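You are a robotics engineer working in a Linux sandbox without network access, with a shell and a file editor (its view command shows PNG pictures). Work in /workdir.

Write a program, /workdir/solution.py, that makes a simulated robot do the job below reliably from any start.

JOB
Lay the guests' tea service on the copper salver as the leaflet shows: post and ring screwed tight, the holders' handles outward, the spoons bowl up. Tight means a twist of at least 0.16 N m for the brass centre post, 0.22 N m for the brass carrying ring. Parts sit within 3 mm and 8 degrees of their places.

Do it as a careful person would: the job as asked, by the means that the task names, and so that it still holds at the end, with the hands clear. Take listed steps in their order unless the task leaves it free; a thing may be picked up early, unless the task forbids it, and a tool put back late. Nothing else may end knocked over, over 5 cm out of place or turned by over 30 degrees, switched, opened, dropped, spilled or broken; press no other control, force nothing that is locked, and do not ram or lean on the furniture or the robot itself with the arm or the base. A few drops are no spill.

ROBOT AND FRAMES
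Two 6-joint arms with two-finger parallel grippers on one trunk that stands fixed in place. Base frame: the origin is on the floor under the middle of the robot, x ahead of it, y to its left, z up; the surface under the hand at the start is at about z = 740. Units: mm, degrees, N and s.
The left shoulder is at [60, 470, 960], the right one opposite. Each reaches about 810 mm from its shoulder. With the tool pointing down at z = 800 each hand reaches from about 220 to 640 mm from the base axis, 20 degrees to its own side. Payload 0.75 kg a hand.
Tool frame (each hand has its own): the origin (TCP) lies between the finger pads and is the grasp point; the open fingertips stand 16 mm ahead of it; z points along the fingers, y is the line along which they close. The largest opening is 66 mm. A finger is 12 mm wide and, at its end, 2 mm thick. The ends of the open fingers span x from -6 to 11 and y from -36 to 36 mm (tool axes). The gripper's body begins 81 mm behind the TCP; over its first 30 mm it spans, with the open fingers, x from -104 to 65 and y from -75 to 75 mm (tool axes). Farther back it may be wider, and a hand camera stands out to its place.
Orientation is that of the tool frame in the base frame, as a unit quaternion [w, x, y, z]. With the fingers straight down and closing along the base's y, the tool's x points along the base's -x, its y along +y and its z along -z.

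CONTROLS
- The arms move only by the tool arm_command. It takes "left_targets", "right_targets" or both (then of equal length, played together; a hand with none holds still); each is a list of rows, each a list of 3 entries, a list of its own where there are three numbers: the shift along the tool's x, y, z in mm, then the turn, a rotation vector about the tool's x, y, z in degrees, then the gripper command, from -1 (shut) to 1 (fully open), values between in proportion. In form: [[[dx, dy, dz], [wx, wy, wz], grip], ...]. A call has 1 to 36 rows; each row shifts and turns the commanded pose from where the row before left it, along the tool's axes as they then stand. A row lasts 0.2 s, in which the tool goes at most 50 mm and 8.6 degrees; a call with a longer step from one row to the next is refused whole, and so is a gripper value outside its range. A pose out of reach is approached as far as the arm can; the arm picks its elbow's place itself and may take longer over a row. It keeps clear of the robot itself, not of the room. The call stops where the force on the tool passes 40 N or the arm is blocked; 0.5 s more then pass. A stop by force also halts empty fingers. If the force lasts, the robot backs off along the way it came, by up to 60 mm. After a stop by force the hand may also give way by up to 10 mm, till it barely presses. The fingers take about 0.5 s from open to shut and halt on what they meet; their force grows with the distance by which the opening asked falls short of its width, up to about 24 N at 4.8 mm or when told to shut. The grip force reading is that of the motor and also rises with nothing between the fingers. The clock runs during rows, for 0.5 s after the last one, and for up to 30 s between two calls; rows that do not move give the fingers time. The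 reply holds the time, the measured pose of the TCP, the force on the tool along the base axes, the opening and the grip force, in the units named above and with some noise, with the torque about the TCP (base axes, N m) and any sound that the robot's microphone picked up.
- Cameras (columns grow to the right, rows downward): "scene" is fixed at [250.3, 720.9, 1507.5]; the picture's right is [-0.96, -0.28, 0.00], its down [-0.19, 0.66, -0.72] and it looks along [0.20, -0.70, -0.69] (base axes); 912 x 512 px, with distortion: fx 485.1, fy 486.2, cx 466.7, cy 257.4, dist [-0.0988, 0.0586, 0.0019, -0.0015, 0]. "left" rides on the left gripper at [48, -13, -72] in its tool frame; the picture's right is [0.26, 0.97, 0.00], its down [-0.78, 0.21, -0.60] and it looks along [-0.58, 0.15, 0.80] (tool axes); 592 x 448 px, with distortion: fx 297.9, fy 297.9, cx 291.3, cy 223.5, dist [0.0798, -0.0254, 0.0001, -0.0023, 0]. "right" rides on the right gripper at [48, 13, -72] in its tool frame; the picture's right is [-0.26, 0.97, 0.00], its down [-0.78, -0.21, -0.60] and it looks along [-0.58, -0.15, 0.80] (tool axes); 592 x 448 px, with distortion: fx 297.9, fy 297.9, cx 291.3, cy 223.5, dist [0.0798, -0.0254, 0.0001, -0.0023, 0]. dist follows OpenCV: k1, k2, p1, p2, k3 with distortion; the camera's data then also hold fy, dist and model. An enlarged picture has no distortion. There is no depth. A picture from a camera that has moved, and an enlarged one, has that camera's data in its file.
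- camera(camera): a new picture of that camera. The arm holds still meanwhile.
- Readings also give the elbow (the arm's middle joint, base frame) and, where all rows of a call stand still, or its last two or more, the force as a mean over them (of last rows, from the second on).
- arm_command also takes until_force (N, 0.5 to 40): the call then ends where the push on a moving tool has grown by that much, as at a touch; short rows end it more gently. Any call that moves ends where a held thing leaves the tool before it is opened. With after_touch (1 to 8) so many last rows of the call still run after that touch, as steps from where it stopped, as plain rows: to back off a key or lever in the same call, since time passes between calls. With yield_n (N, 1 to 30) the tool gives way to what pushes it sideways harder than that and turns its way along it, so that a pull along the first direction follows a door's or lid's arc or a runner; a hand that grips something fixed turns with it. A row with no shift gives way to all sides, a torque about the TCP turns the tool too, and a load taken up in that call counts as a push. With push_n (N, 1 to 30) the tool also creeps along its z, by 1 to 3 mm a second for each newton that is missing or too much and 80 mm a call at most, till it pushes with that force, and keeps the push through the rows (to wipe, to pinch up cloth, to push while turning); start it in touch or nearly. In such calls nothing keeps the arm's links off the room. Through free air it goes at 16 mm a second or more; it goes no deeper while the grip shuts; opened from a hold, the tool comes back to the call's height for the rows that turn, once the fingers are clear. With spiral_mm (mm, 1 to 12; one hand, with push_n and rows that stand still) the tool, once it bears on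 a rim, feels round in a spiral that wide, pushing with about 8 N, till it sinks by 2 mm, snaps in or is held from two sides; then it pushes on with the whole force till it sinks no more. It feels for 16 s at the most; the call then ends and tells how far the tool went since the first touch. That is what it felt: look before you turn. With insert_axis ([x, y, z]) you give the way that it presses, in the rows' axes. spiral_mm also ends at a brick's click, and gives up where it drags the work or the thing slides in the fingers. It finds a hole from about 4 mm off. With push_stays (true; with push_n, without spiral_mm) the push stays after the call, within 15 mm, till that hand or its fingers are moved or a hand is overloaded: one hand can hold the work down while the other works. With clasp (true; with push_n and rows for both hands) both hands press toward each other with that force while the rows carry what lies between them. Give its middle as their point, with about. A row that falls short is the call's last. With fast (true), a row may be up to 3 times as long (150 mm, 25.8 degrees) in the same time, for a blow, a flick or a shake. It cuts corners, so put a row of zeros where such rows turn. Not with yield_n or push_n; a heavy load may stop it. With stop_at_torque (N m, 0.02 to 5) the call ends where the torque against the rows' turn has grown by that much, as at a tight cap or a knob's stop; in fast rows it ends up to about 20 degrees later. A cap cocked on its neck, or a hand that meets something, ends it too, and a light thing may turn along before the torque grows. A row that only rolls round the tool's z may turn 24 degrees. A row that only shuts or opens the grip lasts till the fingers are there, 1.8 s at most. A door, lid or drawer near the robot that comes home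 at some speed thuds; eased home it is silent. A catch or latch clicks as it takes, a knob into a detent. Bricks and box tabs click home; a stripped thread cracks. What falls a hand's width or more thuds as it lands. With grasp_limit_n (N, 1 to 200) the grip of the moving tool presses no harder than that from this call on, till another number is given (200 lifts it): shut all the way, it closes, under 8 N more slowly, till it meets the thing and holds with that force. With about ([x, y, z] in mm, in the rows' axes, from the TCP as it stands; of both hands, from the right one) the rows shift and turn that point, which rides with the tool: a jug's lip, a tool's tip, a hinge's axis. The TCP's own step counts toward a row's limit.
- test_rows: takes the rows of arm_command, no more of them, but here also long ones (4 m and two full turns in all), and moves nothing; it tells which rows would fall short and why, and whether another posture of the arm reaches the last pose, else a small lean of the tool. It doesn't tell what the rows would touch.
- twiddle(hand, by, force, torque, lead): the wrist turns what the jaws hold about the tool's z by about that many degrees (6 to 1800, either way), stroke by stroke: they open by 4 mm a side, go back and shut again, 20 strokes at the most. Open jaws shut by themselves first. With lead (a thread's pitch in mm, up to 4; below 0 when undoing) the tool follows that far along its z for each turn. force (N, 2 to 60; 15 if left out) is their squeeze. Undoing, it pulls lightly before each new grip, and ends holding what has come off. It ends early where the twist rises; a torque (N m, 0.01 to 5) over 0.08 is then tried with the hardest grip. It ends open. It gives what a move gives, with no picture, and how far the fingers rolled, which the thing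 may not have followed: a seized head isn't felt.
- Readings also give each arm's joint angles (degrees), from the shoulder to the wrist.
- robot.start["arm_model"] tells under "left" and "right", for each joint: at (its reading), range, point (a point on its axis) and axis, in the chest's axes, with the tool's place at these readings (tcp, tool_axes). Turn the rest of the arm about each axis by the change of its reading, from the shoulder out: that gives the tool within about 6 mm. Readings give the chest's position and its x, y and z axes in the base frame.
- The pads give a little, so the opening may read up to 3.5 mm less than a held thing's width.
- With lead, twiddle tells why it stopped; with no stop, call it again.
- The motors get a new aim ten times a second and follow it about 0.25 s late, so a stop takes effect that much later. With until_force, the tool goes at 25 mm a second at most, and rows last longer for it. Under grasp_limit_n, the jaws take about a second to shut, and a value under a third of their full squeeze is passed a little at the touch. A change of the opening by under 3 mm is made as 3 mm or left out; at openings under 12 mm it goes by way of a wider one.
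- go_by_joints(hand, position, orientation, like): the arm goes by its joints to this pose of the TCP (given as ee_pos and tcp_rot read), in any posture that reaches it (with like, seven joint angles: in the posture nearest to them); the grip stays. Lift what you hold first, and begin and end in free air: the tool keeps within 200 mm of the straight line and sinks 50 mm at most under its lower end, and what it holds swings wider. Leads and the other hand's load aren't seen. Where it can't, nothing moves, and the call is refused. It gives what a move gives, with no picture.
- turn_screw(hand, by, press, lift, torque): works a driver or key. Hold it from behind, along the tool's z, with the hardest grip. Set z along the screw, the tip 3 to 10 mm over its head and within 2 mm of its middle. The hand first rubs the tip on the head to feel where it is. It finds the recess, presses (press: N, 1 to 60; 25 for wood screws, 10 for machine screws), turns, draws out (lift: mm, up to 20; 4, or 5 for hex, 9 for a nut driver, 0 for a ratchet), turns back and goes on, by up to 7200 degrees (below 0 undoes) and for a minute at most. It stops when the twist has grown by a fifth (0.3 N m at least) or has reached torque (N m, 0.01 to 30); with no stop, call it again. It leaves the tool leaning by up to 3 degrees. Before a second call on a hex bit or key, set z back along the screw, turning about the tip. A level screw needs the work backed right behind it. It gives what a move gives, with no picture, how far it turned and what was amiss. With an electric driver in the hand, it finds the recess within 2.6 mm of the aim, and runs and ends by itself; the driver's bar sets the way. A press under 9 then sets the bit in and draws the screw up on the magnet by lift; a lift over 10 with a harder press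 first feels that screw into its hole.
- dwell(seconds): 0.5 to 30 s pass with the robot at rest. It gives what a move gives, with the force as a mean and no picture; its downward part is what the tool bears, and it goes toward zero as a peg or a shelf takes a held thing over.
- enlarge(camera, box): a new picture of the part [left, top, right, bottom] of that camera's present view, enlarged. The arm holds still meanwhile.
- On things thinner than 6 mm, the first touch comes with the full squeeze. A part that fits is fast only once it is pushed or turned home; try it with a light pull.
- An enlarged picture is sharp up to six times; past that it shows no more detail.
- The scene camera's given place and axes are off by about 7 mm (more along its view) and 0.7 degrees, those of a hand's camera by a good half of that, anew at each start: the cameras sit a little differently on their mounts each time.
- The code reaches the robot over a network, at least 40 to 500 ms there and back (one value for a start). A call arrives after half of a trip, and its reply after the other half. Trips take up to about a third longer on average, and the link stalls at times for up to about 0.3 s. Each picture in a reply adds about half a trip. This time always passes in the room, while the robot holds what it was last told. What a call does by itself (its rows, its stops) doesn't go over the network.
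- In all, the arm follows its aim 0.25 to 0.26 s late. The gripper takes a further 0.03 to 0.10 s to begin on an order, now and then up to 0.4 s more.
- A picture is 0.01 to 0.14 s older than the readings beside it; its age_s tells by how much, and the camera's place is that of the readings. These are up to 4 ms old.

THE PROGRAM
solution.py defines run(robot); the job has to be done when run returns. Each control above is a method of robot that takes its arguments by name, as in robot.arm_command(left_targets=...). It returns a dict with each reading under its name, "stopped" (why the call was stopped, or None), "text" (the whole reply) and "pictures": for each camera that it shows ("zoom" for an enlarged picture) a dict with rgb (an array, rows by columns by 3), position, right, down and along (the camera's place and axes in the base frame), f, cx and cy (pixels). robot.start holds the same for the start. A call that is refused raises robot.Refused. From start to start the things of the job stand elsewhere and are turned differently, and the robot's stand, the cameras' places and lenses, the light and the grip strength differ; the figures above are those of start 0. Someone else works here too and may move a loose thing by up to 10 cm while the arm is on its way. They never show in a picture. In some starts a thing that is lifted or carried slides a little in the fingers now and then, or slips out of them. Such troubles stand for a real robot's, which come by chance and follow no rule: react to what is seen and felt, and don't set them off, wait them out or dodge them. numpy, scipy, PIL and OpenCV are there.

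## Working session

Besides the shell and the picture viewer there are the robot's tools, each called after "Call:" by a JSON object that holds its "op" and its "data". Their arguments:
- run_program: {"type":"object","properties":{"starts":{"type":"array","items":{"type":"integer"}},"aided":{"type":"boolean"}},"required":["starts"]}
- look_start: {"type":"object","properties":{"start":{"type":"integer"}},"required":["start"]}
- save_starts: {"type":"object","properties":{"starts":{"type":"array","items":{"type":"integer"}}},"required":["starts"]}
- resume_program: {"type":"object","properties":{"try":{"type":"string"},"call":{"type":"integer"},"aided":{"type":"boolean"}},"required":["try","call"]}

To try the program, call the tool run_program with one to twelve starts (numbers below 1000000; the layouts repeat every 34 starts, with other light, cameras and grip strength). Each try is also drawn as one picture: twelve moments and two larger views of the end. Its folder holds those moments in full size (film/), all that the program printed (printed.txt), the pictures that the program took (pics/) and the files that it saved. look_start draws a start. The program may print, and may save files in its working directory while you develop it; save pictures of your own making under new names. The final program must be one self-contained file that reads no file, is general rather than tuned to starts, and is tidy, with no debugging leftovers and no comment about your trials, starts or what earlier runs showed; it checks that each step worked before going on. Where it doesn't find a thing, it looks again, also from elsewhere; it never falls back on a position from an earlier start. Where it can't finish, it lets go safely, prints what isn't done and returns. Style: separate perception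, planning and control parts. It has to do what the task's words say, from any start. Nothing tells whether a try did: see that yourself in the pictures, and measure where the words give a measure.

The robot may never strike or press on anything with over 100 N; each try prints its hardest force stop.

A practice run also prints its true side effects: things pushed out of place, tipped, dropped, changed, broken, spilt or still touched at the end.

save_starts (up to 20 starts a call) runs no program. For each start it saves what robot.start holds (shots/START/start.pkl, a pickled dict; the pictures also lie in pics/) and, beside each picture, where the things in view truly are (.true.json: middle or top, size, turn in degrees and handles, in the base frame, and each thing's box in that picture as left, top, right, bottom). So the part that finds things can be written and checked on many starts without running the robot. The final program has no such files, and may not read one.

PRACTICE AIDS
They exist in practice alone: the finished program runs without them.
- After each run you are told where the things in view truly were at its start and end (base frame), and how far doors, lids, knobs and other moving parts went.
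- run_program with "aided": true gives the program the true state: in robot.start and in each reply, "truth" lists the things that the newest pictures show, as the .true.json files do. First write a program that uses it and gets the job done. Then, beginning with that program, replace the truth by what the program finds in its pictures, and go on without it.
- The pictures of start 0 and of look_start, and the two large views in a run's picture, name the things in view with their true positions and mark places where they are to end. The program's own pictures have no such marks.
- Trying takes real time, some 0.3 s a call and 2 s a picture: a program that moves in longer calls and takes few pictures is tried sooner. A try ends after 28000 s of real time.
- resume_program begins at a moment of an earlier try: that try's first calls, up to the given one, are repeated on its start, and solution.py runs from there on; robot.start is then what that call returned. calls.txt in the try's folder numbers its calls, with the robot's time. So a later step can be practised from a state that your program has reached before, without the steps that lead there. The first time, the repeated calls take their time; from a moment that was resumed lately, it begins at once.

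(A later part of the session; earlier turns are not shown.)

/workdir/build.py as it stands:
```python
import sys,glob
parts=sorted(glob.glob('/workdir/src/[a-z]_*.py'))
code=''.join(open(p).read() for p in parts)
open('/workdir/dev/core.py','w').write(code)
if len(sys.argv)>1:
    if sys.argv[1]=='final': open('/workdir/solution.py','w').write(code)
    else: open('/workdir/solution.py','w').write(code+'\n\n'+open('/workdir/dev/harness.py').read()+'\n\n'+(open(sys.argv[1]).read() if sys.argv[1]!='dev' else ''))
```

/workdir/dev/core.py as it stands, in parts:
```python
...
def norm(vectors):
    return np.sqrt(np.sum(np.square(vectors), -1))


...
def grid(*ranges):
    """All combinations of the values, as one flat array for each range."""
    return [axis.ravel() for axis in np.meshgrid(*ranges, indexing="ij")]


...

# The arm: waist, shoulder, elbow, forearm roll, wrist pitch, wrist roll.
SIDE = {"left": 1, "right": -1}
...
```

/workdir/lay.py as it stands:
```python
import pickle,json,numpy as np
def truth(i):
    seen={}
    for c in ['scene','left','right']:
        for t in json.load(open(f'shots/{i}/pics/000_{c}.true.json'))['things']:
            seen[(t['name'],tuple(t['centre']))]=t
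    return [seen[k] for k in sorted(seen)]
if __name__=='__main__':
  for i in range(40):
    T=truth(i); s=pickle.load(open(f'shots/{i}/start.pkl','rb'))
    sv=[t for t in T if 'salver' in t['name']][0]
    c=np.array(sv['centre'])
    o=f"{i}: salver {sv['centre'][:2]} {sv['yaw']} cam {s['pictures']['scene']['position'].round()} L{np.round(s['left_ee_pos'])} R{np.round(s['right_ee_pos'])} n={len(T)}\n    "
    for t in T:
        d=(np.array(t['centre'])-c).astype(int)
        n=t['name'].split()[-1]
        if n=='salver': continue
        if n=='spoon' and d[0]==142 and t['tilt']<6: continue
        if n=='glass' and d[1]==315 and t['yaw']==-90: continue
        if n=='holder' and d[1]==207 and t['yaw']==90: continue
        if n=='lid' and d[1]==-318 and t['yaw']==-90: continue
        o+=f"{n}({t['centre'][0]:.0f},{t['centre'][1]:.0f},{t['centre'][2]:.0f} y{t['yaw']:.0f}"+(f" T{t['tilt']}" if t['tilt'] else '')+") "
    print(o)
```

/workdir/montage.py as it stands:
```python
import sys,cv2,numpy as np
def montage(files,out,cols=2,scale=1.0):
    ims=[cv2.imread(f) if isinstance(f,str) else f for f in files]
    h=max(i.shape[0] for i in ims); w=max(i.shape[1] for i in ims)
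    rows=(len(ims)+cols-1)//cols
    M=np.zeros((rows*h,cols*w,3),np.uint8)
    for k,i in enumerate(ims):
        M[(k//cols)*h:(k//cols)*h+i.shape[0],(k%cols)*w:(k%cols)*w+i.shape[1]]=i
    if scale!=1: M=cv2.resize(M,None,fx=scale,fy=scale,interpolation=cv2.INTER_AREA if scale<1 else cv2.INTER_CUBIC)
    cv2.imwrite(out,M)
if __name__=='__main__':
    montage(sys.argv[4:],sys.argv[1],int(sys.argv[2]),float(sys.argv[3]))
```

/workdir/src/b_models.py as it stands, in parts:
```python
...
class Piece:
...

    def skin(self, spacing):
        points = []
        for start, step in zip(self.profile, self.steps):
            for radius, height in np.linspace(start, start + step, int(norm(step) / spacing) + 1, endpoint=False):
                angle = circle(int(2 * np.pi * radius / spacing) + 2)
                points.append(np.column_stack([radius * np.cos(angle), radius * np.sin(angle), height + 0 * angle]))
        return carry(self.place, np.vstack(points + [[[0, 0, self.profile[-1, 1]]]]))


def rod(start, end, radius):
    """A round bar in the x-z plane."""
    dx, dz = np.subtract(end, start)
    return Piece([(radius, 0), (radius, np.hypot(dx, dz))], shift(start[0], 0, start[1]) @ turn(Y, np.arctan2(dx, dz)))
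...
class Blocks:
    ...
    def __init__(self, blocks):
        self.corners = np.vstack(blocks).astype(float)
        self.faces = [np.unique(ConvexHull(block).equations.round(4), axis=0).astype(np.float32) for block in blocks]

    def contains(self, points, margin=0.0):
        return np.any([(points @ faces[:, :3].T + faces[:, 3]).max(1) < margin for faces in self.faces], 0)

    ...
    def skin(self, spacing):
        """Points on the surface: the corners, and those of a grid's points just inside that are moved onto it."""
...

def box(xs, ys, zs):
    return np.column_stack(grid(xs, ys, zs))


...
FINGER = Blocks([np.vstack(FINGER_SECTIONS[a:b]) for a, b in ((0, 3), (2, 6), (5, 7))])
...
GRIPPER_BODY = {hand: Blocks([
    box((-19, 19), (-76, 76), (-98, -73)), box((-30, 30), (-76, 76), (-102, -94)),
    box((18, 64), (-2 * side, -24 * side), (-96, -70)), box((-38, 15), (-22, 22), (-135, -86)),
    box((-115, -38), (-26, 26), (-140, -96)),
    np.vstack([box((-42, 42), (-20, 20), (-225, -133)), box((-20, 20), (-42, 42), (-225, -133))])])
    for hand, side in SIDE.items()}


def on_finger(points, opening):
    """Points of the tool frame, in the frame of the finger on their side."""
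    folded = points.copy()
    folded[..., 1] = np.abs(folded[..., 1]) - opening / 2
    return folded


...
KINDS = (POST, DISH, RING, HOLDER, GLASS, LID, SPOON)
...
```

```bash
cd /workdir && python3 - <<'E'
p='src/b_models.py'; s=open(p).read()
a=s.index('    def skin(self, spacing):\n        """Points on the surface'); b=s.index('def box(xs')
s=s[:a]+'''    def skin(self, spacing):
        """Points on its surface, the corners among them."""
        points = []
        for triangle in self.triangles:
            count = int(norm(triangle - np.roll(triangle, 1, 0)).max() / spacing * 2) + 2
            a, b = grid(np.arange(count + 1), np.arange(count + 1))
            points.append(np.column_stack([a, b, count - a - b])[a + b <= count] @ triangle / count)
        points = np.vstack(points)
        return np.vstack([self.corners, sparse(points[~self.contains(points, -0.5)], spacing)])


'''+s[b:]
s=s.replace('''        self.faces = [np.unique(ConvexHull(block).equations.round(4), axis=0).astype(np.float32) for block in blocks]
''','''        hulls = [ConvexHull(block) for block in blocks]
        self.faces = [np.unique(hull.equations.round(4), axis=0).astype(np.float32) for hull in hulls]
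        self.triangles = np.vstack([hull.points[hull.simplices] for hull in hulls])
''')
s=s.replace('''def on_finger(points, opening):''','''FINGER_SKIN, BODY_SKIN = FINGER.skin(5.5), {hand: body.skin(12) for hand, body in GRIPPER_BODY.items()}


def on_finger(points, opening):''').replace('''    for hand, side in SIDE.items()}


FINGER_SKIN''','''    for hand, side in SIDE.items()}
FINGER_SKIN''')
open(p,'w').write(s)
p='src/a_geometry.py'; s=open(p).read()
s=s.replace('''# The arm: waist''','''def sparse(points, spacing):
    """One of the points from each cell of a grid."""
    return points[np.unique(np.round(points / spacing), axis=0, return_index=True)[1]]


# The arm: waist''')
open(p,'w').write(s)
E
python3 build.py; cd dev; python3 -c "
import time; t=time.time()
from core import *
print(time.time()-t, FINGER_SKIN.shape, BODY_SKIN['left'].shape, [(k.name,len(k.skin),len(k.hull)) for k in KINDS])"; cd ..; python3 lay.py | cut -c1-330 | head -70
```

```text
0.6666624546051025 (448, 3) (739, 3) [('post', 506, 75), ('dish', 1124, 392), ('ring', 439, 125), ('holder', 665, 110), ('glass', 850, 231), ('lid', 583, 141), ('spoon', 244, 88)]
0: salver [485.0, 70.0] -90.0 cam [ 250.  721. 1508.] L[ 288.   14. 1047.] R[ 325. -341. 1090.] n=16
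    glass(352,373,795 y-81) lid(534,-326,758 y93) lid(607,-323,758 y92) dish(383,-135,769 y-90) 
1: salver [485.0, 120.0] -90.0 cam [  21.  850. 1395.] L[349.  42. 960.] R[ 400. -354. 1022.] n=16
    glass(365,533,783 y26) holder(332,309,774 y138) lid(346,-213,770 y20) lid(448,-162,770 y23) lid(619,-289,758 y89) dish(327,-95,767 y-4 T27) 
2: salver [385.0, 120.0] -90.0 cam [-224. -549. 1413.] L[ 287.   19. 1042.] R[ 408. -383. 1059.] n=16
    glass(226,560,765 y-168 T86) lid(246,-224,770 y-69) lid(347,-193,770 y-88) lid(356,-266,761 y2 T7) dish(253,-77,769 y-4) 
3: salver [485.0, 220.0] -90.0 cam [ 260. 1016. 1464.] L[ 336.  106. 1030.] R[ 332. -118.  998.] n=16
    glass(332,669,765 y11 T86) lid(380,-106,770 y13) lid(493,-181,758 y-81) dish(339,22,769 y74) 
4: salver [485.0, 220.0] -90.0 cam [ 156. 1049. 1420.] L[ 371.  191. 1021.] R[ 321. -146. 1021.] n=16
    glass(367,672,765 y167 T86) glass(681,645,765 y-22 T86) holder(349,413,774 y58) lid(318,-96,765 y98 T21) lid(444,-178,758 y-177) dish(372,26,769 y-19) 
5: salver [385.0, 70.0] -90.0 cam [ -74. -494. 1622.] L[351.  20. 969.] R[ 322. -393. 1033.] n=16
    glass(229,515,765 y-153 T86) dish(283,-135,769 y-90) 
6: salver [485.0, 120.0] -90.0 cam [  56. 1094. 1624.] L[342.  84. 985.] R[ 339. -245. 1082.] n=16
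    glass(360,426,795 y-143) lid(320,-226,766 y83 T23) lid(430,-253,766 y65 T25) lid(590,-271,758 y89) dish(383,-85,769 y-90) 
7: salver [435.0, 120.0] -90.0 cam [  99. -503. 1651.] L[ 379.  642. 1030.] R[ 434. -407. 1056.] n=16
    glass(319,504,783 y-40) holder(257,302,763 y-173 T25) lid(274,-212,767 y48 T29) lid(403,-218,770 y-96) lid(489,-289,758 y16) dish(294,-64,769 y-89) 
8: salver [485.0, 120.0] -90.0 cam [ 163.  742. 1600.] L[346.  66. 960.] R[ 350. -228. 1061.] n=16
    glass(367,475,795 y-31) lid(315,-183,765 y78 T19) lid(399,-205,770 y93) lid(579,-286,758 y-42) dish(383,-85,769 y-90) 
9: salver [485.0, 120.0] -90.0 cam [ 214.  617. 1589.] L[ 280.   71. 1054.] R[ 406. -304.  992.] n=16
    lid(353,-198,770 y-24) lid(525,-273,758 y-5) dish(324,-70,766 y149 T23) 
10: salver [485.0, 70.0] -90.0 cam [  96.  655. 1685.] L[ 389.  623. 1041.] R[ 398. -325. 1018.] n=16
    glass(346,512,765 y174 T86) dish(383,-135,769 y-90) 
11: salver [485.0, 170.0] -90.0 cam [-331.  825. 1831.] L[ 356.  679. 1008.] R[ 377. -231. 1044.] n=16
    glass(343,612,765 y175 T86) lid(360,-129,770 y-178) lid(448,-106,770 y-1) lid(458,-244,758 y-54) lid(618,-246,758 y-111) dish(353,-24,769 y88) 
12: salver [485.0, 120.0] -90.0 cam [ 235. -480. 1666.] L[ 286.   32. 1039.] R[ 470. -349. 1012.] n=16
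    glass(369,386,795 y-44) holder(365,296,774 y-176) lid(371,-224,770 y-77) lid(576,-281,758 y158) dish(441,-82,769 y-179) 
13: salver [385.0, 170.0] -90.0 cam [ -60.  837. 1510.] L[ 343.   82. 1020.] R[ 343. -239. 1041.] n=16
    glass(264,602,765 y176 T86) glass(638,466,765 y90 T86) lid(260,-164,770 y-61) dish(242,-30,769 y76) 
14: salver [485.0, 70.0] -90.0 cam [ 207.  818. 1474.] L[347.  62. 994.] R[ 359. -356. 1012.] n=16
    glass(325,473,783 y-91) lid(321,-252,766 y-149 T24) dish(352,-148,769 y164) 
15: salver [535.0, 170.0] -90.0 cam [-139. 1176. 1562.] L[ 343.   81. 1015.] R[ 356. -219. 1046.] n=16
    glass(377,618,765 y-1 T86) holder(404,363,774 y120) lid(362,-119,764 y0 T17) lid(472,-235,758 y123) dish(433,-35,769 y-90) 
16: salver [385.0, 170.0] -90.0 cam [-145. -474. 1495.] L[ 340.   92. 1023.] R[ 389. -230. 1002.] n=16
    glass(280,615,765 y175 T86) lid(251,-165,770 y-19) lid(344,-241,758 y71) dish(236,-56,769 y-173) 
17: salver [385.0, 120.0] -90.0 cam [-388. 1377. 1793.] L[350.  35. 986.] R[ 414. -398. 1087.] n=16
    glass(233,516,783 y99) holder(247,305,774 y-22) lid(222,-227,766 y-44 T25) lid(414,-290,758 y67) dish(283,-85,769 y-90) 
18: salver [435.0, 70.0] -90.0 cam [ -115. -1048.  2139.] L[350.  29. 959.] R[ 304. -344. 1038.] n=16
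    glass(289,514,765 y0 T86) lid(337,-225,770 y169) lid(371,-334,758 y-100) lid(474,-329,758 y74) dish(333,-135,769 y-90) 
19: salver [435.0, 170.0] -90.0 cam [ 270.  815. 1499.] L[ 283.   59. 1056.] R[ 368. -259. 1085.] n=16
    lid(265,-141,765 y-97 T19) lid(348,-154,770 y-12) lid(495,-227,758 y17) dish(377,-26,769 y89) 
20: salver [385.0, 70.0] -90.0 cam [-1070.  1088.  2262.] L[ 351.   26. 1014.] R[ 399. -366. 1062.] n=16
    glass(237,460,783 y117) lid(246,-238,770 y47) dish(265,-121,769 y64) 
21: salver [485.0, 70.0] -90.0 cam [ 382.  857. 1431.] L[351.  14. 959.] R[ 407. -442.  986.] n=16
    glass(349,357,795 y13) glass(659,477,783 y180) holder(336,254,774 y96) lid(456,-309,765 y31 T20) lid(571,-339,758 y-134) dish(383,-135,769 y-90) 
22: salver [435.0, 170.0] -90.0 cam [ 174. -945. 1687.] L[ 280.   67. 1057.] R[ 435. -350.  994.] n=16
    glass(244,597,765 y20 T86) lid(294,-177,770 y120) lid(383,-244,758 y68) dish(333,-35,769 y-90) 
23: salver [435.0, 20.0] -90.0 cam [-169. -424. 1603.] L[405. 577. 952.] R[ 331. -422. 1007.] n=16
    glass(276,411,783 y111) lid(400,-378,758 y-35) lid(568,-376,758 y-3) dish(303,-176,769 y139) 
24: salver [535.0, 170.0] -90.0 cam [-229. -187. 1438.] L[ 355.  681. 1046.] R[ 393. -224.  990.] n=16
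    glass(413,564,783 y18) lid(411,-138,770 y155) lid(625,-241,758 y-174) dish(400,-25,769 y115) 
25: salver [435.0, 20.0] -90.0 cam [ 467. -790. 1461.] L[351.  16. 958.] R[ 355. -415. 1003.] n=16
    glass(275,412,783 y-104) lid(397,-324,770 y-78) lid(511,-382,758 y69) dish(297,-188,769 y101) 
26: salver [485.0, 170.0] -90.0 cam [-422. -500. 1583.] L[ 333.  117. 1001.] R[ 348. -231. 1026.] n=16
    glass(363,581,783 y158) holder(346,364,774 y101) lid(365,-126,770 y-64) lid(542,-217,761 y-92 T7) dish(372,-22,769 y89) 
27: salver [435.0, 170.0] -90.0 cam [ 164.  922. 1572.] L[ 273.   94. 1058.] R[ 362. -208. 1045.] n=16
    glass(283,625,765 y-173 T86) lid(293,-129,770 y-35) lid(426,-236,758 y128) dish(333,-35,769 y-90) 
28: salver [485.0, 120.0] -90.0 cam [  24.  838. 1440.] L[349.  45. 960.] R[ 378. -313.  985.] n=16
    glass(364,561,766 y-175 T88) holder(344,309,774 y-89) lid(341,-195,770 y-20) lid(451,-271,758 y12) lid(548,-288,758 y-70) dish(366,-82,769 y-10) 
29: salver [435.0, 120.0] -90.0 cam [ 275.  667. 1589.] L[ 277.   81. 1064.] R[ 350. -293. 1077.] n=16
    glass(328,455,795 y-180) lid(325,-173,770 y-176) lid(494,-259,765 y-171 T20) dish(309,-69,769 y-93) 
30: salver [385.0, 70.0] -90.0 cam [-341. 1151. 2094.] L[ 403.  589. 1033.] R[ 356. -400.  985.] n=16
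    glass(247,429,795 y1) lid(249,-242,770 y92) lid(502,-314,764 y-1 T16) dish(308,-121,769 y-71) 
31: salver [435.0, 170.0] -90.0 cam [ 346.  912. 1482.] L[ 344.   77. 1025.] R[ 417. -249.  993.] n=16
    glass(312,564,783 y22) lid(339,-124,770 y-180) lid(373,-246,758 y66) dish(346,-22,769 y110) 
32: salver [435.0, 70.0] -90.0 cam [-228. -513. 1445.] L[ 395.  608. 1025.] R[ 323. -312. 1084.] n=16
    glass(294,524,765 y-177 T86) lid(266,-228,765 y-137 T20) lid(417,-316,761 y14 T7) lid(533,-347,758 y-98) dish(333,-135,769 y-90) 
33: salver [435.0, 120.0] -90.0 cam [ -108. -1130.  2017.] L[347.  56. 969.] R[ 328. -259. 1059.] n=16
    glass(315,470,795 y-151) lid(536,-285,758 y-31) dish(333,-85,769 y-90) 
34: salver [485.0, 70.0] -90.0 cam [ 140.  982. 1718.] L[350.  32. 959.] R[ 396. -348. 1076.] n=16
    glass(352,373,795 y-81) lid(534,-326,758 y93) lid(607,-323,758 y92) dish(383,-135,769 y-90) 
```

```bash
cd /workdir && python3 - <<'E'
import cv2,pickle,numpy as np
from montage import montage
from lay import truth
ims=[]
for i in (13,4,21,24,5,19):
    s=pickle.load(open(f'shots/{i}/start.pkl','rb')); p=s['pictures']['scene']; c=np.array([t for t in truth(i) if 'salver' in t['name']][0]['centre'])+[150,60,30]
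    d=c-p['position']; u=p['f']*np.array([d@p['right'],d@p['down']])/(d@p['along'])+[p['cx'],p['cy']]; k=720/(p['f']/(d@p['along'])*1000)
    M=np.array([[k,0,360-k*u[0]],[0,k,270-k*u[1]]]); ims.append(cv2.warpAffine(p['rgb'][...,::-1],M,(720,540),flags=cv2.INTER_CUBIC))
montage(ims,'v/m.png',3,.9)
E
```

```text
(no output)
```

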